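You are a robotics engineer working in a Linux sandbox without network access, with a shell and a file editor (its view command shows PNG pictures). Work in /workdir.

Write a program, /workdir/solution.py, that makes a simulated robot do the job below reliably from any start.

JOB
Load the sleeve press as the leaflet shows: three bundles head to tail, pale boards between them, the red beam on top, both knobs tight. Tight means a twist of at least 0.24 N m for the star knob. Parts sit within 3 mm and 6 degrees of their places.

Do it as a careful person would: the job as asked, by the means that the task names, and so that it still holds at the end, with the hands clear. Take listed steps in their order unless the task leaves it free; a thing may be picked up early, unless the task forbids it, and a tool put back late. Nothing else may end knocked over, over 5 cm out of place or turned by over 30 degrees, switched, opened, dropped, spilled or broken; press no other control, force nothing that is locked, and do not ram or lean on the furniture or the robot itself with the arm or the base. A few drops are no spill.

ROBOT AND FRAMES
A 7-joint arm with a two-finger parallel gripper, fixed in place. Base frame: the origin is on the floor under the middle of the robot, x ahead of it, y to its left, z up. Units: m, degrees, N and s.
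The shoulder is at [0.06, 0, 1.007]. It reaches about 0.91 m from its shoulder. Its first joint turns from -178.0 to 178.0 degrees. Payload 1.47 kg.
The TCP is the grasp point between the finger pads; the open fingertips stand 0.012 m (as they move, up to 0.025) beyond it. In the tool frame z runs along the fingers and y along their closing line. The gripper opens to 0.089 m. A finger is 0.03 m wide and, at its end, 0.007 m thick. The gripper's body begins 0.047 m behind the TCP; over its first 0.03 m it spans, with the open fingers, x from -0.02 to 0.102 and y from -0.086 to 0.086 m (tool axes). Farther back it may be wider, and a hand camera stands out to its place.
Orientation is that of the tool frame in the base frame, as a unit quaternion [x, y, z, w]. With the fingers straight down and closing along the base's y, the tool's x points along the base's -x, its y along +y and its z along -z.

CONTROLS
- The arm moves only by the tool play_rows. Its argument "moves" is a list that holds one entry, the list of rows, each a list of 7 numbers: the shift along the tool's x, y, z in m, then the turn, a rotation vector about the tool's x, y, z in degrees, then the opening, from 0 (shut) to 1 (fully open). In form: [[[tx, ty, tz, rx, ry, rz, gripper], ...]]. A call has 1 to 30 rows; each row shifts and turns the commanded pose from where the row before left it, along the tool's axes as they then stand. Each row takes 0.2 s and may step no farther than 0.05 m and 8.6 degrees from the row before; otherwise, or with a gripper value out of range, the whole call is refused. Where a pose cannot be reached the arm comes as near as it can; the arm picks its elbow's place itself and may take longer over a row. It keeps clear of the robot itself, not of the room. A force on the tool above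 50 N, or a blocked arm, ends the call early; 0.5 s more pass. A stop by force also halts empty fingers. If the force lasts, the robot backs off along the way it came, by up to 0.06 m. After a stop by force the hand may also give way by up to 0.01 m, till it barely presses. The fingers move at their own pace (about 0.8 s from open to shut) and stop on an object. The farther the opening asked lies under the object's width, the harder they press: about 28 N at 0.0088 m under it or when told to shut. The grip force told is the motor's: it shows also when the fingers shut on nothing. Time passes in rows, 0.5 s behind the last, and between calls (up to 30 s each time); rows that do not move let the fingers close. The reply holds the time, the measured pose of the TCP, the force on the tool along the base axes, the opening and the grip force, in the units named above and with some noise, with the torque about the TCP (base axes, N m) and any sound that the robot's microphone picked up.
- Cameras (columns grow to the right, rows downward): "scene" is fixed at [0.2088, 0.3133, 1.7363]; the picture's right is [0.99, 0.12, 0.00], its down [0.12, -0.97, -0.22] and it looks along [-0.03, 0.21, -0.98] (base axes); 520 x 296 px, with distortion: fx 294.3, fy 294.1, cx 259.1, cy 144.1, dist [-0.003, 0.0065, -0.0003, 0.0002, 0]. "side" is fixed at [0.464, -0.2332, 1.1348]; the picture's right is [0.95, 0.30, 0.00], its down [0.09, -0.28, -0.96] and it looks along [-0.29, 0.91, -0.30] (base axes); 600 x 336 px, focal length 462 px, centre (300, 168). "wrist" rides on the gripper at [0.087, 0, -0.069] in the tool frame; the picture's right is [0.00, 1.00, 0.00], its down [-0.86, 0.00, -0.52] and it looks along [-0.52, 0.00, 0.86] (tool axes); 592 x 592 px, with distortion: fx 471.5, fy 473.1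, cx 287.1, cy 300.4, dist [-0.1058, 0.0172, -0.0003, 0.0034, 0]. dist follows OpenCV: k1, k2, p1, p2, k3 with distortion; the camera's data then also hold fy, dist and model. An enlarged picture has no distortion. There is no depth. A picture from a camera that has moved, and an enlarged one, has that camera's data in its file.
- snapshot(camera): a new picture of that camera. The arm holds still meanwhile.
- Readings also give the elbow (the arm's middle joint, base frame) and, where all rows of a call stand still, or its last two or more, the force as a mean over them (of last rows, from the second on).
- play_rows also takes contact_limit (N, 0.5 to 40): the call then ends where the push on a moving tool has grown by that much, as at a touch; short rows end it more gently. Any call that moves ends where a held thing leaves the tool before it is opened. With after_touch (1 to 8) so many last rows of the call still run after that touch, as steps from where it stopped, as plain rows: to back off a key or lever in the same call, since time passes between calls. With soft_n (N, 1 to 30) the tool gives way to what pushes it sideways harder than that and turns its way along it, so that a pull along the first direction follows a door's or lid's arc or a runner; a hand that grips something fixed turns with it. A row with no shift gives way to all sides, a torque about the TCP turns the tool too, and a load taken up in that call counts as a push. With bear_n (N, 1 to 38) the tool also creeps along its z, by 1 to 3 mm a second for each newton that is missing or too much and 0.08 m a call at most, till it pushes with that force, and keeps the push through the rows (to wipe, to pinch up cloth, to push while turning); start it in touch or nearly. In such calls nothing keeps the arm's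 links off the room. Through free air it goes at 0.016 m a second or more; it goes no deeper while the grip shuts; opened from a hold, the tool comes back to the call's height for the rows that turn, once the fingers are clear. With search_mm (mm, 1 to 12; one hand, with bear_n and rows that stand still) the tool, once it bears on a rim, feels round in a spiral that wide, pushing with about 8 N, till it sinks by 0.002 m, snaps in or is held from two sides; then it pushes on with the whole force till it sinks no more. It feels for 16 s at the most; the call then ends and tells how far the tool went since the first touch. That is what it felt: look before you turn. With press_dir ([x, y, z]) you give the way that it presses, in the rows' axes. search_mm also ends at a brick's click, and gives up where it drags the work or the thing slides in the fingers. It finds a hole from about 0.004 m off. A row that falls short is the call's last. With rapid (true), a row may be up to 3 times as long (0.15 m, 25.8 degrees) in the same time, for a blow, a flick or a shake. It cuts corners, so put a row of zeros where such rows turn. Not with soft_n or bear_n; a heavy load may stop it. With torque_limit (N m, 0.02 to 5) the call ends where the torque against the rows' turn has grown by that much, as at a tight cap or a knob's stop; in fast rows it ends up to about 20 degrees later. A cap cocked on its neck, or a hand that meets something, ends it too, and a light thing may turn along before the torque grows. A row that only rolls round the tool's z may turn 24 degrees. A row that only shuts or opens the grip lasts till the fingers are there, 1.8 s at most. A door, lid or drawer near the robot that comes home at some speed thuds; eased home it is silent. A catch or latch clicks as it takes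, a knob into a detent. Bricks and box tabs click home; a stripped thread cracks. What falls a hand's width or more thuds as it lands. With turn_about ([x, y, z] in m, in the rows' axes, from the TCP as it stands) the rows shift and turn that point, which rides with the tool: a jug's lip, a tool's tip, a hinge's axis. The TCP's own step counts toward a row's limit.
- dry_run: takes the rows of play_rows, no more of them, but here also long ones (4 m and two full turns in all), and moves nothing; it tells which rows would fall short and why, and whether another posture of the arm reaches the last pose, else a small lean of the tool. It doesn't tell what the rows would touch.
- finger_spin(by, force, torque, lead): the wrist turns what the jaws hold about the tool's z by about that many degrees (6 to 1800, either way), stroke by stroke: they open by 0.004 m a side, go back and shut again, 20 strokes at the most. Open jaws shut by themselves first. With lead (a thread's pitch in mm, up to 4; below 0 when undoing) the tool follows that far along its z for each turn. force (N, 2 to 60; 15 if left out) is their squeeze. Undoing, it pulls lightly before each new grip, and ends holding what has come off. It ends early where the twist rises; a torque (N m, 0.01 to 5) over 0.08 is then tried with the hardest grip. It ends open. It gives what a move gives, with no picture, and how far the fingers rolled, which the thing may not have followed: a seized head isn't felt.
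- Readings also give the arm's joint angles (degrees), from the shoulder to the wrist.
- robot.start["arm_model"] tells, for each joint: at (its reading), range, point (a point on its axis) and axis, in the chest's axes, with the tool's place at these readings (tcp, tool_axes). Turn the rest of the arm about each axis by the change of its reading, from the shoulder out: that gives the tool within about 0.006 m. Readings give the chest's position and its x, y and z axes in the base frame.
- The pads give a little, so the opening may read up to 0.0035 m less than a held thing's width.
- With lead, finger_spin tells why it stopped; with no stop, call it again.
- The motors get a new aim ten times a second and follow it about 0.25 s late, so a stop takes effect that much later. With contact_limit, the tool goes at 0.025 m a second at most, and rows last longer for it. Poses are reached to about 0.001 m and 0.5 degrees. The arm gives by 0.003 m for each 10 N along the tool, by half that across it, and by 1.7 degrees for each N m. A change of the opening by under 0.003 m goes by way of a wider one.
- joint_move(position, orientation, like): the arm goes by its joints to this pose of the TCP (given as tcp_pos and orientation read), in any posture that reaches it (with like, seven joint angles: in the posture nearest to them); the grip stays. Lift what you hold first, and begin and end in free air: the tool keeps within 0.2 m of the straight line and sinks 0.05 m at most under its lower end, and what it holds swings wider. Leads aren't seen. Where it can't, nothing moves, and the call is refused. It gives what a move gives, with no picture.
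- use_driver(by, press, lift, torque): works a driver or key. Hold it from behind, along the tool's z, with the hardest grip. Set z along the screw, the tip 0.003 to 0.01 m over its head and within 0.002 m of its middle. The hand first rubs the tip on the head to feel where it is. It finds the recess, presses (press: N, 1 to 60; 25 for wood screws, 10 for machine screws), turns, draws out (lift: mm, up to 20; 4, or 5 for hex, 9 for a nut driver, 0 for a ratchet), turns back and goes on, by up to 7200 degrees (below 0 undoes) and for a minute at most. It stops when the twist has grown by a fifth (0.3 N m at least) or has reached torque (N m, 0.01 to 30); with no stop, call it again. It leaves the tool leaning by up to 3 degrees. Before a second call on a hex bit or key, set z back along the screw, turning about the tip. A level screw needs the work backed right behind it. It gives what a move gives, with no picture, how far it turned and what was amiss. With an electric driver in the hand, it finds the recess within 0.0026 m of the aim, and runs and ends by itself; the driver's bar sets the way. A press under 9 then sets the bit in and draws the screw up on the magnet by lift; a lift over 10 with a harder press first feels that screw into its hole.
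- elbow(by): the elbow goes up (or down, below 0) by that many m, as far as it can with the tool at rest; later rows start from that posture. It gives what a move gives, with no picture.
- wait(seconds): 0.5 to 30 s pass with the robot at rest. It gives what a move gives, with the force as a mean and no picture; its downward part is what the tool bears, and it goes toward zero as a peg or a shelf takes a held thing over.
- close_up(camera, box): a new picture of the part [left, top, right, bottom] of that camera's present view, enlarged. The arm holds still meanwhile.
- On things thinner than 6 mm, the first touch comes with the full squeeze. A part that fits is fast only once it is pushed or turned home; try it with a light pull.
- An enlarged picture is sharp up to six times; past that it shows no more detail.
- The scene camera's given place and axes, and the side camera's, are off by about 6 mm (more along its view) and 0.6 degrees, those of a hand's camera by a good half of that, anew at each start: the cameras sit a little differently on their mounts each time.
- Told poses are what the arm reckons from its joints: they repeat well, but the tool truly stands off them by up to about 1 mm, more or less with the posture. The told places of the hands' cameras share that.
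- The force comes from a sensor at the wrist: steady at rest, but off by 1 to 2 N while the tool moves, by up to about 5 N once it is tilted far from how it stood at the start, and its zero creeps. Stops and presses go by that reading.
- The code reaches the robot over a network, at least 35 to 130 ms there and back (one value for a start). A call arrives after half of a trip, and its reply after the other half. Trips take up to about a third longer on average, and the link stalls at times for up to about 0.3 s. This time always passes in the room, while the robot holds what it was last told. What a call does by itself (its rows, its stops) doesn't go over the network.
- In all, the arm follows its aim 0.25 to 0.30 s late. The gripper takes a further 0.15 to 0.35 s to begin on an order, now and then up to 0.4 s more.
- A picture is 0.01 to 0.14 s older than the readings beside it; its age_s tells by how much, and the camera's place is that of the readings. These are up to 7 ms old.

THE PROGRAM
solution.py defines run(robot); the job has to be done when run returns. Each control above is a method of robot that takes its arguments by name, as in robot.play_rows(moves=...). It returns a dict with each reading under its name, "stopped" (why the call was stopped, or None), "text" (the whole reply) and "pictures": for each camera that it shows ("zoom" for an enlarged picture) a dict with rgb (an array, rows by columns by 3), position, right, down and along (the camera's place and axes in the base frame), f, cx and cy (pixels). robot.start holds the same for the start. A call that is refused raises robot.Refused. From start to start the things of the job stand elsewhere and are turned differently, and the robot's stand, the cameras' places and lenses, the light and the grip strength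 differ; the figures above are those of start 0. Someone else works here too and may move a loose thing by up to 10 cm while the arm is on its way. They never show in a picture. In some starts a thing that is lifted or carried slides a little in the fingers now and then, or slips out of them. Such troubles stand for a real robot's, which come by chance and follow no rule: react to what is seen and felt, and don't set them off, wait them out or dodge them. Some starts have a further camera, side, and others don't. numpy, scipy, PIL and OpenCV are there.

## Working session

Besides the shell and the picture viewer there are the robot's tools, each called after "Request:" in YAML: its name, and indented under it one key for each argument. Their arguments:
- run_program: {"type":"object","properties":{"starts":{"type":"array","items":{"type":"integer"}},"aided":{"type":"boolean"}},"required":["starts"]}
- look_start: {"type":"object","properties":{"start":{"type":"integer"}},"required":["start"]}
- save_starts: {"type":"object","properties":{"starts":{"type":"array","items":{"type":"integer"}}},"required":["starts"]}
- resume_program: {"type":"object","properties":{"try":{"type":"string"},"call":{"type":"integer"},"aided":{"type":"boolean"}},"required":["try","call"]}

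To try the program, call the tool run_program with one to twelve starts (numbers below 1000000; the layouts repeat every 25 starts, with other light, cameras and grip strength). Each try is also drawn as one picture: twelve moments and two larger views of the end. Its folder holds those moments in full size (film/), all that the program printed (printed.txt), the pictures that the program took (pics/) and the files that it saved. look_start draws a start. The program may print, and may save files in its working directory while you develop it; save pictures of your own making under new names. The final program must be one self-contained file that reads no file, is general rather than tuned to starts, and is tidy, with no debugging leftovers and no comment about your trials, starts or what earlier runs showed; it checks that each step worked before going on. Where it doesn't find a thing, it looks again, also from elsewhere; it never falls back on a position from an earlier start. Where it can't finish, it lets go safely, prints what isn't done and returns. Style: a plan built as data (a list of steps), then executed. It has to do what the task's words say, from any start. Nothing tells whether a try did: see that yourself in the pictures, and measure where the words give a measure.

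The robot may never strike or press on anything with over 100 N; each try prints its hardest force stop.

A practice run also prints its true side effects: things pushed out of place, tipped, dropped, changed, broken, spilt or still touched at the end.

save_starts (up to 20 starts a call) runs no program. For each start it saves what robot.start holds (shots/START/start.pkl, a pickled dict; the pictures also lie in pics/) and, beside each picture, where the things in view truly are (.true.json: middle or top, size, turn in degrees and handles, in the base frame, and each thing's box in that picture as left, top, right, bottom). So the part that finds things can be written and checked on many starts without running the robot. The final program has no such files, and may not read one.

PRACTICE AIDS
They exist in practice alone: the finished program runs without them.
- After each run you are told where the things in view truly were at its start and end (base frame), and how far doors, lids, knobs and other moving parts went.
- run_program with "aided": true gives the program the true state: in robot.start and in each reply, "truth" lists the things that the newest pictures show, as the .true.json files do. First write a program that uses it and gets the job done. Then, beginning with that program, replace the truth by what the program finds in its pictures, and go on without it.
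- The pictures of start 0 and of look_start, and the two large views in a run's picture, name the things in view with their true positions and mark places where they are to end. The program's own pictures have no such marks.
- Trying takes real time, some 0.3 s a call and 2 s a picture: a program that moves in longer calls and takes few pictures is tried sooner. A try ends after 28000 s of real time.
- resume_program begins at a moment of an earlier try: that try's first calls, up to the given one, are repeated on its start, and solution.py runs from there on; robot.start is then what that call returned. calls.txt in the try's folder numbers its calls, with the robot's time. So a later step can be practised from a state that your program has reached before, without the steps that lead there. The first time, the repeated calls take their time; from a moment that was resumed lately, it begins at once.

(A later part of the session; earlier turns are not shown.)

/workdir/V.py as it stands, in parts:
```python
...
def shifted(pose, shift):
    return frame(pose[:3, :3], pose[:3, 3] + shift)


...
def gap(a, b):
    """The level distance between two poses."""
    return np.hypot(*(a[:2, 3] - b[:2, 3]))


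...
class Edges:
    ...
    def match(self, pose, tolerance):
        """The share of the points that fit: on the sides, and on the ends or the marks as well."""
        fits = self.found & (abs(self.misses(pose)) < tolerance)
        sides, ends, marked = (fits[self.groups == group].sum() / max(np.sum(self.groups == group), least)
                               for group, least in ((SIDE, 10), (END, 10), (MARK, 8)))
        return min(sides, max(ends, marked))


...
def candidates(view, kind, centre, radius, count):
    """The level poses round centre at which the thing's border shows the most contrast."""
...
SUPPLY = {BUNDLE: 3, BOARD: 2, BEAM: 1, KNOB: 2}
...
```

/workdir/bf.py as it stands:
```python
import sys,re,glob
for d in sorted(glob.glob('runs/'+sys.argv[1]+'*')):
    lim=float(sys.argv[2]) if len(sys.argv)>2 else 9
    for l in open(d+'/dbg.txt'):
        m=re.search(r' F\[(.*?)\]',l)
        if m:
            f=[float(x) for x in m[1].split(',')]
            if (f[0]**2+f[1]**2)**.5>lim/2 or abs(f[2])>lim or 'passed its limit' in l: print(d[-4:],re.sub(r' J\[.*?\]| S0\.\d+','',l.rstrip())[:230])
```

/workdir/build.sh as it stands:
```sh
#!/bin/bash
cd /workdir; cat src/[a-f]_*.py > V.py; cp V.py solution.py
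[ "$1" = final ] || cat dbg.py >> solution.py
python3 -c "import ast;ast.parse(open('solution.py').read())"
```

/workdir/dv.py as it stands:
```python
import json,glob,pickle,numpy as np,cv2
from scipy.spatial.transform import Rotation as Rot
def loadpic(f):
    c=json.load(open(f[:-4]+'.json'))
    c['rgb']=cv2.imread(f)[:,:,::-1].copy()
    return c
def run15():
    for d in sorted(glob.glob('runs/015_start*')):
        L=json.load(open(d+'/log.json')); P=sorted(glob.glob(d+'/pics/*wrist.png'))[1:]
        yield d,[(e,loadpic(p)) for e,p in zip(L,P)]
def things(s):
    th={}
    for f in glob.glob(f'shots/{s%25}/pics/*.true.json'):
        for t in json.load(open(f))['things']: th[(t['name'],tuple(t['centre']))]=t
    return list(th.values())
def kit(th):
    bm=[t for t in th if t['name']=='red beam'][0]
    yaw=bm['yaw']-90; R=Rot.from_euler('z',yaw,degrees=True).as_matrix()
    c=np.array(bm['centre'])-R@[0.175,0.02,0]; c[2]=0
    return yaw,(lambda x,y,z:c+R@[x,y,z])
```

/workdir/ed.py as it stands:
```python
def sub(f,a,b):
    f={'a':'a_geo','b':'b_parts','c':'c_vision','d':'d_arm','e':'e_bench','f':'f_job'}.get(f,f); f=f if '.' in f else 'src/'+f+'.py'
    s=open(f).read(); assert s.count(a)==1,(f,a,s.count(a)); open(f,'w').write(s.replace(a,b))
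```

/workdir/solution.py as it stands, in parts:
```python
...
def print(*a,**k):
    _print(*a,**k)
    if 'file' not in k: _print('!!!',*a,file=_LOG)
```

```bash
cd /workdir; python3 sm.py 032 | cut -c1-230; python3 bf.py 032 | head -30
```

```text
## runs/032_start2000
 placed (-0.0,0.5,20.0|-0.1) (0.9,0.3,30.0|-180.0) (0.1,-0.3,50.0|-179.8) (0.4,0.1,60.0|-179.9) (-0.2,0.7,80.0|0.2) (-0.8,0.6,96.0|179.7)
 short 1.1 0.2 0.7 0.4 0.8 -0.3 -1.0 -4.5
 spins L1060 L754 R1060 R754 R347:A L298:A R0:A L1:A
 knob z 118.0 117.9 117.2 116.8 117.1 117.2 | unwinds 2 | settles 24 | min match 0.75
## runs/032_start2001
 placed (0.3,0.3,20.0|-0.1) (-0.0,0.3,30.0|179.9) (-0.0,-0.1,50.0|-179.5) (-0.1,0.2,60.0|0.2) (-0.9,0.1,80.0|0.1) (-1.7,1.0,96.0|-180.0)
 short 0.3 -0.6 -0.3 0.2 -0.4 0.3 -1.2 -4.7 -4.2
 spins L1070 L744 R1060 R754 R263:A L212:A R1:A L1:A
 knob z 117.8 117.7 117.2 117.3 116.8 116.9 | unwinds 3 | settles 36 | min match 0.0
 line 318 !!! set a knob on the left rod: the knob isn't seen as it was
## runs/032_start2002
 placed (0.0,-0.1,20.0|-0.1) (0.2,0.4,30.0|-179.9) (-0.4,0.2,50.0|-179.8) (-0.3,0.2,60.0|-0.1) (0.2,0.7,80.0|0.1) (-1.2,0.5,96.0|179.9)
 short 0.9 0.7 0.1 0.2 0.4 0.3 0.2 0.4 -1.0 -1.0 -1.3
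 spins L1060 L754 R1060 R754 R289:A L238:A R1:A L0:A
 knob z 118.3 118.3 117.7 117.5 117.3 117.4 | unwinds 1 | settles 26 | min match 0.68
## runs/032_start2003
 placed (0.0,1.0,20.0|0.4) (-0.7,0.1,30.0|179.8) (0.0,0.2,50.0|180.0) (-0.3,0.2,60.0|-179.9) (0.3,0.4,80.0|0.3) (-0.9,1.1,96.0|-179.8)
 short 0.7 0.3 -0.2 0.5 1.1 -0.3 -0.9 -0.8 -3.9 -4.4
 spins L1070 L744 R1050 R764 R458:A L317:A R11:A L1:A
 knob z 118.2 118.2 116.9 116.9 117.6 117.7 | unwinds 4 | settles 28 | min match 0.68
## runs/032_start2004
 placed (0.5,-0.1,20.0|0.1) (-1.0,0.3,30.0|-0.1) (-0.3,0.6,50.0|-180.0) (0.2,0.1,60.0|-0.1) (0.3,0.3,80.0|0.1) (-1.6,0.0,96.0|179.6)
 short 1.0 1.1 0.4 0.4 0.5 0.7 -0.9 -4.3 -4.3
 spins L1080 L734 R1060 R754 R264:A L254:A R1:A L0:A
 knob z 118.5 118.4 117.8 117.7 117.7 117.6 | unwinds 1 | settles 37 | min match 0.14
 line 62 !!! lay the first bundle, wide end to the right: the part slipped out of the fingers
## runs/032_start2005
 placed (-0.4,0.1,20.0|0.5) (0.3,0.6,30.0|179.8) (-0.5,0.6,50.0|180.0) (0.4,0.2,60.0|179.8) (0.1,0.5,80.0|0.2) (-1.4,-0.3,96.0|179.8)
 short 0.5 -0.0 0.5 0.4 0.4 0.9 -0.5 0.1 0.2 -0.1
 spins L1060 L754 R1060 R754 R263:A L214:A R1:A L1:A
 knob z 118.4 118.4 117.6 118.1 117.7 117.6 | unwinds 3 | settles 30 | min match 0.19
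## runs/032_start2006
 placed (0.2,0.8,20.0|0.3) (-0.6,0.4,30.0|-179.8) (-0.0,1.1,50.0|-179.7) (-0.4,0.3,60.0|-179.9) (-0.2,0.3,80.0|-0.1) (-1.2,0.5,96.0|-179.9)
 short 0.4 0.3 0.3 -0.0 0.3 1.1 -1.0 -4.1 -3.7
 spins L1060 L754 R1060 R754 R263:A L254:A R1:A L1:A
 knob z 118.1 117.9 117.7 117.5 117.2 117.6 | unwinds 2 | settles 22 | min match 0.71
## runs/032_start2007
 placed (0.6,0.4,20.0|0.1) (0.5,-0.1,30.0|-179.9) (0.4,0.6,50.0|179.9) (0.6,0.7,60.0|179.8) (0.2,0.5,80.0|0.0) (-0.7,0.4,96.0|180.0)
 short 0.7 0.2 0.5 -0.0 1.1 -1.3 -3.5 -1.0
 spins L1060 L754 R1070 R744 R263:A L216:A R16:A L1:A
 knob z 118.3 118.5 117.3 118.1 117.7 117.4 | unwinds 1 | settles 25 | min match 0.75
## runs/032_start2008
 placed (-0.1,0.3,20.0|0.0) (0.8,0.6,30.0|-179.9) (0.5,0.8,50.0|179.8) (0.7,0.3,60.0|-179.9) (0.4,0.1,80.0|0.2) (-1.2,1.1,96.0|-179.8)
 short 0.7 0.3 0.3 0.5 0.8 0.9 -0.2 -4.3 -4.7
 spins L1070 L744 R1070 R744 R263:A L216:A R14:A L1:A
 knob z 118.3 118.1 117.6 117.6 117.2 117.4 | unwinds 2 | settles 21 | min match 0.17
 line 218 !!! lay the third bundle, wide end to the right: the bundle isn't seen as it was
## runs/032_start2009
 placed (-0.4,-0.5,20.0|-0.1) (-0.7,-0.2,30.0|179.9) (-0.2,-0.0,50.0|-179.8) (-0.4,0.1,60.0|179.8) (-0.1,0.2,80.0|0.0) (-1.3,0.6,96.0|-179.8)
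 short 1.2 0.5 0.3 0.8 1.5 -0.8 -4.3 -4.7
 spins L1060 L754 R1060 R754 R289:A L263:A R1:A L7:A
 knob z 118.4 118.1 117.5 117.9 117.2 117.6 | unwinds 1 | settles 27 | min match 0.68
## runs/032_start2010
 placed (-0.2,0.2,20.0|0.1) (-0.9,-0.1,30.0|-180.0) (0.1,1.0,50.0|180.0) (-0.4,0.0,60.0|-179.9) (-0.0,0.2,80.0|-0.0) (-1.1,0.6,96.0|-180.0)
 short 0.9 -0.0 0.8 0.4 0.4 -0.5 -0.4 0.1 -0.3 0.4 -4.4
 spins L1080 L734 R1060 R754 R290:A L229:A R10:A L10:A
 knob z 117.6 118.6 117.5 118.0 117.6 117.5 | unwinds 2 | settles 31 | min match 0.68
## runs/032_start2011
 placed (-0.1,0.4,20.0|0.1) (0.4,0.7,30.0|179.8) (-0.5,0.3,50.0|180.0) (-0.3,-0.3,60.0|179.6) (-0.7,0.3,80.0|-0.2) (-1.5,0.7,96.0|-179.9)
 short 0.6 0.6 -0.2 1.7 -0.2 -0.8 -1.3 -0.5 -1.5 -4.4 -3.9
 spins L1060 L754 R1050 R764 R279:A L280:A R0:A L1:A
 knob z 117.2 117.3 116.6 116.8 116.5 116.6 | unwinds 5 | settles 47 | min match 0.12
 line 62 !!! lay the first bundle, wide end to the right: the part slipped out of the fingers
 line 217 !!! lay the second board: the part slipped out of the fingers
2000   199 t323 set_knob<carry_out<carry_out 8 {'bear_n': 8} [-95.2 -0.2 135.7 | h120.6 t-0.2] w35.3 F[-1.1, -5.3, 6.8]
2002   208 t330 set_knob<carry_out<carry_out 8 {'bear_n': 8} [-95.2 0.2 135.6 | h130.8 t-0.2] w35.6 F[-4.7, -4.7, 8.3]
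2002   231 t490 set_knob<carry_out<carry_out 8 {'bear_n': 8} [93.1 -0.4 135.5 | h115.3 t-0.0] w36.0 F[-5.8, -3.3, 8.0]
2003   211 t354 set_knob<carry_out<carry_out 8 {'bear_n': 8} [-94.6 -0.1 135.9 | h125.8 t-0.1] w35.9 F[-1.8, -6.8, 7.8]
2003   238 t518 set_knob<carry_out<carry_out 8 {'bear_n': 8} [93.4 -0.2 135.6 | h109.0 t0.1] w35.9 F[-2.5, -5.3, 9.0]
2005   240 t499 set_knob<carry_out<carry_out 8 {'bear_n': 8} [92.8 -0.6 136.2 | h96.9 t0.0] w35.9 F[-4.2, -4.8, 7.4]
2006   196 t315 set_knob<carry_out<carry_out 8 {'bear_n': 8} [-94.5 -0.1 135.8 | h123.5 t0.3] w35.5 F[-0.4, -4.6, 8.1]
2007   198 t318 set_knob<carry_out<carry_out 8 {'bear_n': 8} [-93.7 -1.2 136.8 | h115.6 t3.0] w36.0 F[-1.9, -5.1, 7.5]
2007   222 t478 set_knob<carry_out<carry_out 8 {'bear_n': 8} [93.4 0.2 135.4 | h100.1 t-0.1] w36.0 F[-4.8, -6.1, 8.1]
2008   214 t359 set_knob<carry_out<carry_out 8 {'bear_n': 8} [-93.9 -1.3 137.0 | h115.4 t3.0] w35.9 F[-1.1, -5.3, 8.2]
2009   223 t503 set_knob<carry_out<carry_out 8 {'bear_n': 8} [93.5 0.2 135.9 | h96.4 t0.0] w36.0 F[-2.3, -4.0, 7.4]
```

View /workdir/runs/032_start2011/film.png

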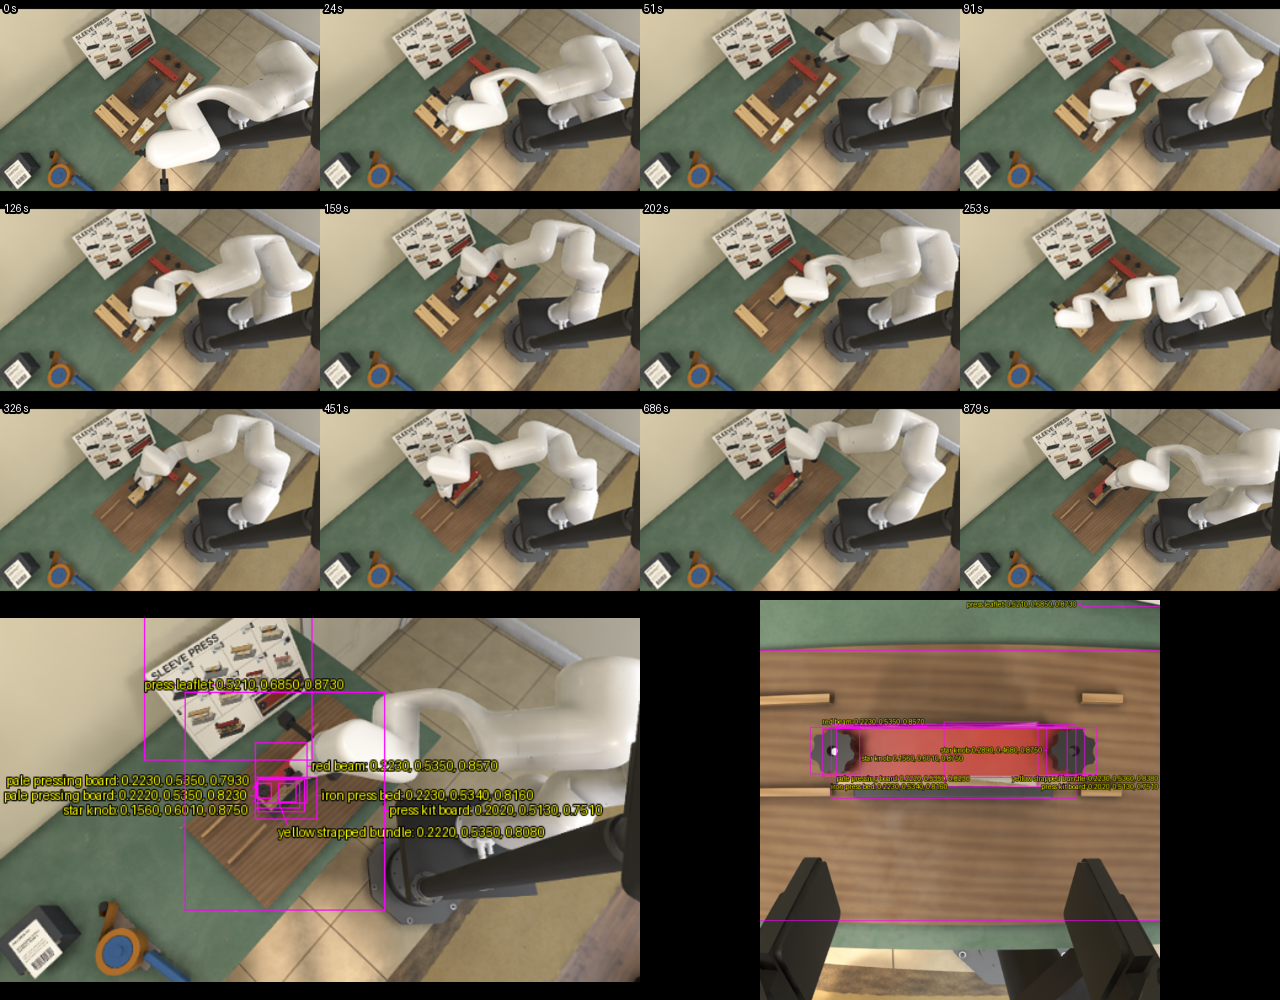

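```bash
cd /workdir; ls runs/032_start2001; sed -n '305,335p' runs/032_start2001/dbg.txt | grep -v snapshot | cut -c1-220; echo; sed -n '208,232p' runs/032_start2008/dbg.txt | grep -v snapshot| cut -c1-220; grep list_parts runs/032_start2001/dbg.txt runs/032_start2008/dbg.txt | cut -c1-600
```

```text
calls.txt
dbg.txt
film
film.png
fits.pkl
pics
printed.txt
solution.py
  194 t317 move<travel<travel 14  [272.0 66.6 157.8 | h100.7 t-0.1] w51.6 F[0.2, -0.3, 0.0] J[3, 26, 2, 89, -1, 65, -6] S0.543 
  195 t320 move<approach<travel 4 {'contact_limit': 12} [271.5 67.2 116.9 | h100.7 t0.2] w51.6 F[0.3, 0.1, 0.0] J[3, 28, 2, 93, -1, 59, -6] S0.531 
    fit#48 follow knob [270.9 66.3 4.0 | 115.3 p-0.0 r-0.0] 1.00/0.88
> follow knob [270.8 66.8 5.0 | 115.3 p0.0 r0.0] off 1.2
  197 t324 move<approach<hover 6 {'contact_limit': 12} [271.0 66.5 51.9 | h100.2 t0.1] w51.6 F[0.3, 0.5, 0.1] J[3, 33, 2, 97, -1, 50, -5] S0.519 
    fit#49 follow knob [272.4 66.2 5.9 | 112.5 p-0.0 r0.0] 1.00/0.09
> follow knob [254.1 41.4 5.0 | 129.2 p0.0 r0.0] off 34.4
  199 t327 move<approach<hover 4 {'contact_limit': 12} [254.0 41.7 47.1 | h99.2 t0.1] w51.6 F[0.1, 0.3, 0.0] J[5, 29, 2, 104, -1, 47, -2] S0.496 
  200 t329 feel<close_on<pick 8 {'contact_limit': 5} [254.4 41.8 16.6 | h99.2 t-0.1] w51.6 F[0.0, 0.0, -0.2] J[5, 32, 2, 104, -1, 44, -2] S0.495 
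    fit#50 follow knob [254.1 41.4 5.0 | 129.2 p0.0 r0.0] 1.00/0.00
!!! set a knob on the left rod: the knob isn't seen as it was
  202 t330 free_hand<carry_out<carry_out wait {'seconds': 0.5} [254.0 41.8 16.8 | h99.2 t-0.1] w51.6 F[-0.1, 0.0, 0.0] J[5, 32, 2, 104, -1, 44, -2] S0.495 
  203 t332 move<free_hand<carry_out 5  [254.1 41.7 46.4 | h99.2 t0.0] w51.6 F[0.1, 0.3, -0.1] J[5, 29, 2, 103, -1, 48, -2] S0.496 
  204 t334 move<rise_to<free_hand 7  [254.0 41.5 157.4 | h99.2 t0.0] w51.6 F[0.2, 0.2, 0.2] J[5, 21, 2, 96, -1, 63, -2] S0.521 
  205 t338 move<travel<travel 16  [-140.0 -95.1 296.8 | h114.9 t27.8] w88.3 F[0.8, -0.9, -2.4] J[33, 11, 19, 97, -20, 49, 36] S0.516 
  207 t341 move<travel<travel 13  [200.1 -95.4 296.5 | h114.9 t27.8] w88.3 F[0.9, -0.8, -2.1] J[21, -27, -6, 136, 3, 43, -12] S0.359 
  209 t343 move<travel<travel 6  [343.4 -79.5 264.5 | h115.1 t20.3] w88.8 F[0.8, -0.5, -1.8] J[19, -21, -23, 132, 2, 50, -31] S0.381 
  211 t347 move<travel<travel 13  [13.5 -189.9 264.0 | h114.8 t19.9] w88.8 F[0.5, -0.3, -1.6] J[27, -20, 16, 132, -1, 49, 19] S0.381 
  213 t350 move<travel<travel 12  [-290.2 -142.4 257.0 | h115.0 t27.9] w88.8 F[1.2, -0.6, -2.5] J[46, 35, 25, 69, -37, 60, 53] S0.593 
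  215 t354 move<travel<travel 15  [39.8 91.2 225.3 | h-155.1 t19.9] w88.3 F[-0.4, 0.3, 0.7] J[3, 58, 45, 36, -17, 94, -86] S0.645 
> list_parts knob[221.9 -8.2 5.0 | 114.7 p0.0 r0.0] knob[276.7 -36.7 5.0 | 123.5 p0.0 r0.0]
  217 t358 unwind<travel<hover joint_move  [39.4 90.9 224.4 | h-155.1 t20.0] w88.3 F[-0.5, 0.3, 0.3] J[11, 54, 19, 36, 5, 93, -92] S0.645 

  133 t225 move<rise_to<unwind 5  [-5.3 -0.9 216.5 | h-180.0 t35.1] w62.1 F[0.1, 0.9, 0.0] J[20, 50, 57, 70, -7, 66, -72] S0.595 
  134 t226 unwind<travel<hover joint_move  [-5.6 -0.8 217.0 | h-179.9 t35.3] w62.1 F[0.1, 0.8, 0.0] J[29, 43, 39, 69, 10, 66, -81] S0.596 
  135 t228 move<travel<travel 10  [195.0 -148.2 156.8 | h-176.2 t12.9] w62.1 F[0.1, 0.4, 0.2] J[8, 10, 36, 115, 8, 59, -100] S0.453 
  136 t231 move<approach<travel 4 {'contact_limit': 12} [194.0 -147.6 113.0 | h-176.2 t12.9] w62.1 F[0.0, 0.5, 0.2] J[9, 14, 35, 118, 6, 52, -99] S0.440 
    fit#32 follow bundle [189.9 -148.3 5.7 | 4.0 p0.3 r0.0] 1.00/0.92
> follow bundle [190.4 -148.3 4.0 | 4.0 p0.0 r0.0] off 0.3
  138 t234 move<approach<hover 6 {'contact_limit': 12} [195.0 -147.7 47.7 | h-176.1 t12.9] w62.1 F[0.0, 0.4, 0.2] J[11, 22, 33, 121, 2, 42, -98] S0.428 
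    fit#33 follow bundle [187.6 -148.8 4.4 | 4.0 p-0.1 r0.0] 1.00/0.17
!!! lay the third bundle, wide end to the right: the bundle isn't seen as it was
  140 t236 free_hand<carry_out<carry_out wait {'seconds': 0.5} [195.0 -147.6 47.8 | h-176.2 t12.9] w62.1 F[0.0, 0.4, 0.3] J[11, 22, 33, 121, 2, 42, -98] S0.428 
  141 t237 move<free_hand<carry_out 4  [194.5 -148.1 77.9 | h-176.2 t12.9] w62.1 F[-0.1, 0.7, 0.1] J[9, 18, 35, 120, 4, 46, -98] S0.432 
  142 t239 move<rise_to<free_hand 5  [194.5 -148.4 157.0 | h-176.2 t12.9] w62.1 F[0.0, 0.4, 0.3] J[7, 10, 36, 115, 8, 59, -100] S0.453 
  143 t242 move<travel<travel 14  [-139.6 -98.2 296.2 | h115.4 t28.0] w88.8 F[0.4, 0.6, 0.8] J[46, 16, 38, 95, -20, 46, 21] S0.525 
  145 t246 move<travel<travel 13  [200.3 -96.0 297.6 | h114.9 t28.2] w88.8 F[0.0, 0.8, -0.1] J[20, -5, 22, 116, 21, 46, -40] S0.447 
  147 t248 move<travel<travel 6  [344.0 -80.0 264.7 | h114.8 t20.0] w88.8 F[0.2, 0.3, 0.1] J[14, 8, 15, 102, 13, 56, -48] S0.501 
  149 t251 move<travel<travel 13  [13.4 -189.8 264.9 | h115.0 t20.0] w88.8 F[0.1, 0.5, 0.4] J[29, -14, 37, 124, 13, 47, -11] S0.411 
  151 t254 move<travel<travel 12  [-290.5 -144.4 257.4 | h114.9 t28.2] w88.8 F[0.2, 0.3, 0.4] J[64, 34, 41, 78, -42, 54, 44] S0.569 
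  153 t256 unwind<travel<face joint_move  [-289.9 -143.9 257.5 | h115.0 t28.3] w88.8 F[0.3, 0.7, 0.4] J[112, 30, -26, 81, 3, 46, 21] S0.569 
runs/032_start2001/dbg.txt:> list_parts bundle[-189.3 -147.6 4.0 | 3.0 p0.0 r0.0] bundle[0.8 -147.9 4.0 | -2.0 p0.0 r0.0] bundle[190.1 -148.0 4.0 | 4.2 p0.0 r0.0] board[-176.4 20.3 4.0 | 90.1 p0.0 r0.0] board[-261.4 20.2 4.0 | -90.1 p0.0 r0.0] beam[175.3 20.4 10.0 | 90.1 p0.0 r0.0] knob[276.8 -36.6 5.0 | 123.6 p0.0 r0.0] knob[271.8 66.3 5.0 | 115.6 p0.0 r0.0]
runs/032_start2001/dbg.txt:> list_parts knob[221.9 -8.2 5.0 | 114.7 p0.0 r0.0] knob[276.7 -36.7 5.0 | 123.5 p0.0 r0.0]
runs/032_start2008/dbg.txt:> list_parts bundle[-0.1 -148.2 4.0 | -2.0 p0.0 r0.0] bundle[-190.6 -148.4 4.0 | 3.0 p0.0 r0.0] bundle[190.2 -148.1 4.0 | 4.0 p0.0 r0.0] board[-177.7 20.1 4.0 | 90.0 p0.0 r0.0] board[-262.8 20.0 4.0 | 90.0 p0.0 r0.0] beam[175.0 20.4 10.0 | 89.9 p0.0 r0.0] knob[260.4 -30.0 5.0 | 57.7 p0.0 r0.0] knob[260.5 55.2 5.0 | 59.1 p0.0 r0.0]
runs/032_start2008/dbg.txt:> list_parts bundle[96.7 -133.7 4.0 | 4.8 p0.0 r0.0] beam[175.3 20.0 10.0 | 90.0 p0.0 r0.0] knob[260.5 -29.7 5.0 | 58.3 p0.0 r0.0] knob[260.5 55.3 5.0 | 58.3 p0.0 r0.0]
```

```bash
cd /workdir; ls runs/032_start2001/pics | sed -n '95,125p' | tr '\n' ' '; cat show.sh; grep -n 'snapshot' runs/032_start2001/calls.txt | sed -n '50,62p'
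```

```text
170_wrist.json 170_wrist.png 175_wrist.json 175_wrist.png 177_wrist.json 177_wrist.png 181_wrist.json 181_wrist.png 186_wrist.json 186_wrist.png 191_wrist.json 191_wrist.png 193_wrist.json 193_wrist.png 197_wrist.json 197_wrist.png 201_wrist.json 201_wrist.png 203_wrist.json 203_wrist.png 206_wrist.json 206_wrist.png 212_wrist.json 212_wrist.png 214_wrist.json 214_wrist.png 219_wrist.json 219_wrist.png 221_wrist.json 221_wrist.png 225_wrist.json #!/bin/bash
# show.sh RUN from to [width] : compact log lines
d=$(ls -d runs/$1*|head -1)
sed -n "$2,$3p" $d/dbg.txt | grep -v ' snapshot ' | sed -e 's/ J\[[^]]*\]//; s/ S0\.[0-9]*//; s/move<travel<travel/trav/; s/the force on the tool changed by as much as was asked; the calls* ends* here/TOUCH/' | cut -c1-${4:-170}
161:161 269.1 s snapshot
163:163 271.0 s snapshot
167:167 275.6 s snapshot
170:170 282.3 s snapshot
172:172 286.2 s snapshot
175:175 290.0 s snapshot
180:180 299.8 s snapshot
182:182 301.3 s snapshot
187:187 305.7 s snapshot
189:189 308.6 s snapshot
193:193 312.9 s snapshot
196:196 319.9 s snapshot
198:198 324.0 s snapshot
```

```bash
cd /workdir; ls runs/032_start2001/pics | grep png | tr '\n' ' '; cat fv.py; python3 fv.py 032_start2001 48 49 50
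```

```text
000_scene.png 000_side.png 000_wrist.png 001_scene.png 004_wrist.png 013_wrist.png 015_wrist.png 018_wrist.png 020_wrist.png 023_wrist.png 026_wrist.png 030_wrist.png 033_wrist.png 035_wrist.png 038_wrist.png 040_wrist.png 043_wrist.png 045_wrist.png 051_wrist.png 053_wrist.png 057_wrist.png 063_wrist.png 066_wrist.png 068_wrist.png 073_wrist.png 077_wrist.png 079_wrist.png 083_wrist.png 089_wrist.png 094_wrist.png 097_wrist.png 103_wrist.png 108_wrist.png 112_wrist.png 114_wrist.png 118_wrist.png 124_wrist.png 130_wrist.png 133_wrist.png 137_wrist.png 141_wrist.png 143_wrist.png 146_wrist.png 152_wrist.png 159_wrist.png 163_wrist.png 165_wrist.png 170_wrist.png 175_wrist.png 177_wrist.png 181_wrist.png 186_wrist.png 191_wrist.png 193_wrist.png 197_wrist.png 201_wrist.png 203_wrist.png 206_wrist.png 212_wrist.png 214_wrist.png 219_wrist.png 221_wrist.png 225_wrist.png 229_wrist.png 231_wrist.png 234_wrist.png 240_wrist.png 242_wrist.png 244_wrist.png 246_wrist.png 248_wrist.png 250_wrist.png 255_wrist.png 257_wrist.png 260_wrist.png 266_wrist.png 270_wrist.png 272_wrist.png 275_wrist.png 281_wrist.png 285_wrist.png 287_wrist.png 290_wrist.png 295_wrist.png 300_wrist.png 303_wrist.png 309_wrist.png 317_wrist.png 324_wrist.png 332_wrist.png 340_wrist.png """python3 fv.py RUN i j k ... : overlay of logged fits"""
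import sys,pickle
from dv import *
from V import *
from t1 import overlay,grid
KINDS={k.name:k for k in (BED,BUNDLE,BOARD,BEAM,KNOB,ROD)}
def fits(d):
    out=[]
    with open(d+'/fits.pkl','rb') as f:
        while True:
            try: out.append(pickle.load(f))
            except EOFError: return out
_C={}
def picof(d,e):
    if d not in _C: _C[d]=[(f,np.array(json.load(open(f))['position'])) for f in sorted(glob.glob(d+'/pics/*wrist.json'))]
    f=min(_C[d],key=lambda a:np.linalg.norm(a[1]-e['told'][:3,3]))[0]
    return f[:-5]+'.png'
def viewof(d,e):
    v=View(loadpic(picof(d,e)),e['mount']); v.hide_fingers(e['tool'],e['w']); return v
if __name__=='__main__':
    d=glob.glob('runs/'+sys.argv[1]+'*')[0]; F={e['i']:e for e in fits(d)}
    ims=[overlay(viewof(d,F[int(i)]),[(KINDS[F[int(i)]['kind']],F[int(i)]['pose'])]) for i in sys.argv[2:]]
    grid(ims,min(3,len(ims)),'/tmp/m.png')
```

View /tmp/m.png

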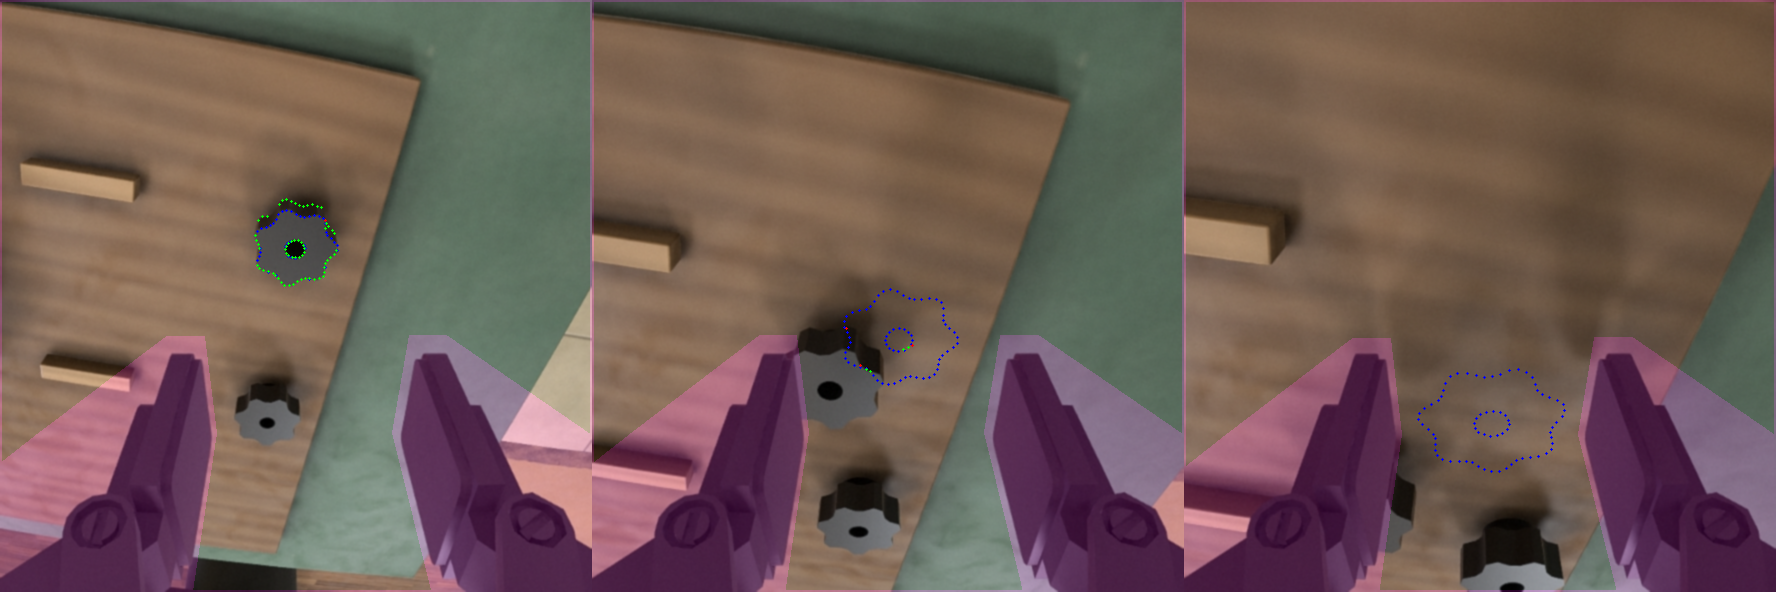

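```bash
cd /workdir; grep -hio 'sound[^/]*\|heard[^/]*\|thud[^/]*\|crack[^/]*\|click[^/]*' runs/032*/dbg.txt | sort | uniq -c | sort -rn | head; grep -h 'finger_spin' runs/032_start2003/dbg.txt | cut -c1-420; ./build.sh final; awk 'length>120{print FILENAME": "FNR": "length}' solution.py; python3 -m pyflakes solution.py 2>&1 | head; python3 - <<'E'
import ast,re,collections
s=open('/workdir/solution.py').read()
names=set()
t=ast.parse(s)
for n in ast.walk(t):
    if isinstance(n,(ast.FunctionDef,ast.ClassDef)): names.add(n.name)
for n in t.body:
    if isinstance(n,ast.Assign):
        for x in ast.walk(n):
            if isinstance(x,ast.Name) and isinstance(x.ctx,ast.Store): names.add(x.id)
    if isinstance(n,(ast.Import,ast.ImportFrom)):
        for a in n.names: names.add(a.asname or a.name)
for n in sorted(names):
    c=len(re.findall(r'\b'+n+r'\b',s))
    if c<2: print('unused',n)
E
```

```text
      1 heard: thud 
  213 t420 turn_knob<run_down<carry_out finger_spin {'by': 1800.0, 'lead': 1.25} [-94.5 0.7 132.8 | h-43.5 t-0.3] w54.0 F[-0.4, -0.3, -0.5] J[84, 30, -4, 87, 3, 63, 167] S0.550 fingers rolled: 1070.0 / strokes: 7
  214 t484 turn_knob<run_down<carry_out finger_spin {'by': 744.4, 'lead': 1.25} [-94.3 -0.2 131.2 | h111.3 t-0.1] w53.6 F[-0.2, -0.4, -0.2] J[61, 32, 26, 87, -14, 64, 23] S0.549 fingers rolled: 744.0 / strokes: 6
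  240 t584 turn_knob<run_down<carry_out finger_spin {'by': 1800.0, 'lead': 1.25} [93.1 0.0 133.3 | h-40.8 t0.0] w54.0 F[-0.2, 0.0, -0.1] J[53, 13, 12, 112, -4, 55, 153] S0.465 fingers rolled: 1050.0 / strokes: 7
  241 t648 turn_knob<run_down<carry_out finger_spin {'by': 764.4, 'lead': 1.25} [93.1 0.3 130.4 | h94.3 t0.5] w53.6 F[-0.2, -0.4, -0.2] J[39, 15, 27, 112, -9, 55, 21] S0.464 fingers rolled: 764.0 / strokes: 6
  248 t717 turn_knob<tighten<carry_out finger_spin {'by': 720.0, 'lead': 1.25, 'torque': 0.33} [92.6 0.4 128.2 | h165.9 t-0.6] w53.1 F[0.0, -0.5, -0.4] J[31, 17, 36, 111, -13, 56, -48] S0.466 fingers rolled: 458.0 / strokes: 8 / stopped: the twist at the wrist rose to the torque asked for
  255 t756 turn_knob<tighten<carry_out finger_spin {'by': 720.0, 'lead': 1.25, 'torque': 0.33} [-94.7 0.5 128.1 | h-15.1 t0.1] w53.1 F[0.3, -0.2, -0.2] J[76, 30, 6, 87, -4, 62, 143] S0.550 fingers rolled: 317.0 / strokes: 4 / stopped: the twist at the wrist rose to the torque asked for
  262 t780 turn_knob<tighten<carry_out finger_spin {'by': 720.0, 'lead': 1.25, 'torque': 0.29} [93.4 0.2 128.5 | h93.2 t0.0] w53.1 F[-0.3, -0.5, 0.0] J[48, 14, 17, 112, -5, 55, 19] S0.465 fingers rolled: 11.0 / strokes: 2 / stopped: the twist at the wrist rose to the torque asked for
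  269 t801 turn_knob<tighten<carry_out finger_spin {'by': 720.0, 'lead': 1.25, 'torque': 0.29} [-93.8 -0.3 127.5 | h123.4 t-0.1] w53.6 F[-0.3, -0.4, -0.4] J[62, 32, 25, 87, -14, 64, 11] S0.549 fingers rolled: 1.0 / strokes: 2 / stopped: the twist at the wrist rose to the torque asked for
solution.py: 937: 123
solution.py: 1092: 125
python3.13: No module named pyflakes
```

```bash
cd /workdir; python3 - <<'E'
import glob,re
for d in sorted(glob.glob('runs/0*')):
    try: L=open(d+'/dbg.txt').read().split('\n')
    except: continue
    step=''
    for i,l in enumerate(L):
        if l.startswith('====='): step=l[6:30]
        if 'left the tool' in l and not l.startswith('!!!'):
            m=re.match(r'\s*(\d+) t(\d+) (\S+) (\S+).*?(\[[^\]]*\])',l)
            row=re.search(r'in row (\d+)',l)
            print(d[5:].replace('start',''),step.replace('lay the ','').replace('set a ',''),'|',m[3] if m else l[:80],m[4],row and row[1],m[5])
E
```

```text
025_43 second board | move<travel<travel 14 8 [-152.6 21.5 157.1 | h130.3 t20.5]
025_8 knob on the left r | move<travel<travel 13 11 [-2.7 11.8 156.4 | h108.3 t2.9]
026_1005 first bundle, wi | move<travel<travel 10 7 [-75.7 -63.6 156.3 | h-179.1 t12.9]
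026_1005 first board | move<rise_to<travel 8 8 [-177.8 40.3 158.7 | h90.0 t20.7]
026_1005 first board | move<rise_to<travel 8 7 [-178.0 53.4 132.7 | h91.3 t25.5]
026_1007 red beam | move<rise_to<travel 8 8 [174.6 52.4 157.5 | h90.0 t7.9]
026_1010 knob on the right  | move<rise_to<travel 9 7 [260.2 -28.9 128.2 | h73.1 t0.5]
026_1012 red beam | move<rise_to<travel 8 2 [176.2 50.6 44.2 | h89.5 t8.4]
026_1014 first board | move<rise_to<travel 8 8 [-177.6 40.6 150.3 | h90.0 t20.3]
026_1014 first board | move<rise_to<travel 8 8 [-177.9 48.4 157.3 | h90.1 t19.9]
027_1005 first board | move<rise_to<_drop 8 8 [-176.9 40.0 156.5 | h90.2 t20.2]
027_1009 first board | move<rise_to<_drop 8 8 [-178.3 39.4 154.0 | h90.2 t19.9]
027_1009 first board | move<rise_to<travel 8 7 [-177.7 37.6 124.3 | h90.0 t19.9]
027_1009 first board | move<rise_to<travel 8 8 [-176.9 44.0 150.4 | h89.0 t20.1]
027_1012 first board | move<rise_to<travel 8 8 [-262.9 40.4 156.3 | h90.3 t20.0]
027_1021 first board | move<rise_to<travel 8 8 [-164.1 40.2 156.6 | h94.8 t20.0]
029_1012 first bundle, wi | move<rise_to<travel 8 8 [-178.9 -146.6 147.2 | h-177.4 t13.3]
030_1007 red beam | move<rise_to<travel 8 8 [175.2 52.6 152.3 | h90.2 t7.6]
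030_1009 knob on the right  | move<travel<lay_down 25 1 [27.7 -167.7 64.6 | h107.5 t-14.7]
030_1014 third bundle, wi | move<rise_to<travel 8 7 [194.9 -147.6 119.1 | h-176.1 t13.1]
031_1009 second board | move<rise_to<_drop 8 8 [-262.2 40.5 152.8 | h90.2 t20.1]
031_1009 red beam | move<rise_to<travel 8 8 [175.7 50.9 157.7 | h90.5 t8.0]
031_1009 knob on the left r | move<rise_to<_drop 8 8 [259.1 54.4 157.5 | h87.5 t0.1]
031_1009 knob on the right  | move<rise_to<travel 9 9 [141.0 -115.4 170.0 | h89.2 t0.1]
031_1009 knob on the right  | move<rise_to<travel 9 7 [80.6 -111.7 126.1 | h57.4 t-14.7]
031_1010 knob on the left r | move<rise_to<travel 8 8 [156.5 26.0 155.7 | h-10.3 t-30.0]
031_1010 knob on the left r | move<travel<lay_down 25 17 [230.5 -61.4 65.2 | h136.1 t30.5]
031_1010 knob on the left r | move<travel<lay_down 30 3 [214.5 -18.5 64.7 | h42.2 t-12.2]
031_1010 knob on the left r | move<travel<travel 14 1 [247.5 -123.5 156.6 | h74.0 t-0.2]
031_1013 first bundle, wi | move<rise_to<travel 8 7 [-186.2 -148.0 125.3 | h-176.9 t13.3]
031_1013 first board | move<rise_to<_drop 8 8 [-178.3 40.5 139.4 | h90.1 t20.1]
031_1013 third bundle, wi | move<rise_to<travel 8 8 [133.5 -166.5 156.8 | h179.2 t13.0]
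031_1013 third bundle, wi | move<rise_to<travel 8 8 [150.2 -166.5 157.1 | h176.9 t13.0]
032_2004 first bundle, wi | move<rise_to<travel 8 8 [-185.8 -147.8 156.6 | h-176.9 t13.0]
032_2011 first bundle, wi | move<rise_to<travel 8 7 [-185.9 -146.3 129.7 | h-177.3 t13.3]
032_2011 second board | move<travel<travel 14 8 [-150.0 22.0 157.6 | h131.3 t20.3]
```

```bash
cd /workdir; python3 - <<'E'
from ed import sub
sub('e','''            for guess in candidates(view, kind, on_kit, 0.24, SUPPLY[kind] + 1) + candidates(view, kind, on_stack, 0.1, 1):
''','''            found = candidates(view, kind, on_kit, 0.24, SUPPLY[kind] + 1) + candidates(view, kind, on_stack, 0.1, 1)
            for guess in found:
''')
sub('e','''            return np.mean(np.minimum(apart, 0.025) + np.minimum(on_kit, 0)) + gap(shifted(part.pose, pull), self.press) / 10
''','''            from_press = gap(shifted(part.pose, pull), self.press)
            return np.mean(np.minimum(apart, 0.025) + np.minimum(on_kit, 0)) + from_press / 10
''')
E
./build.sh
```

```text
(no output)
```

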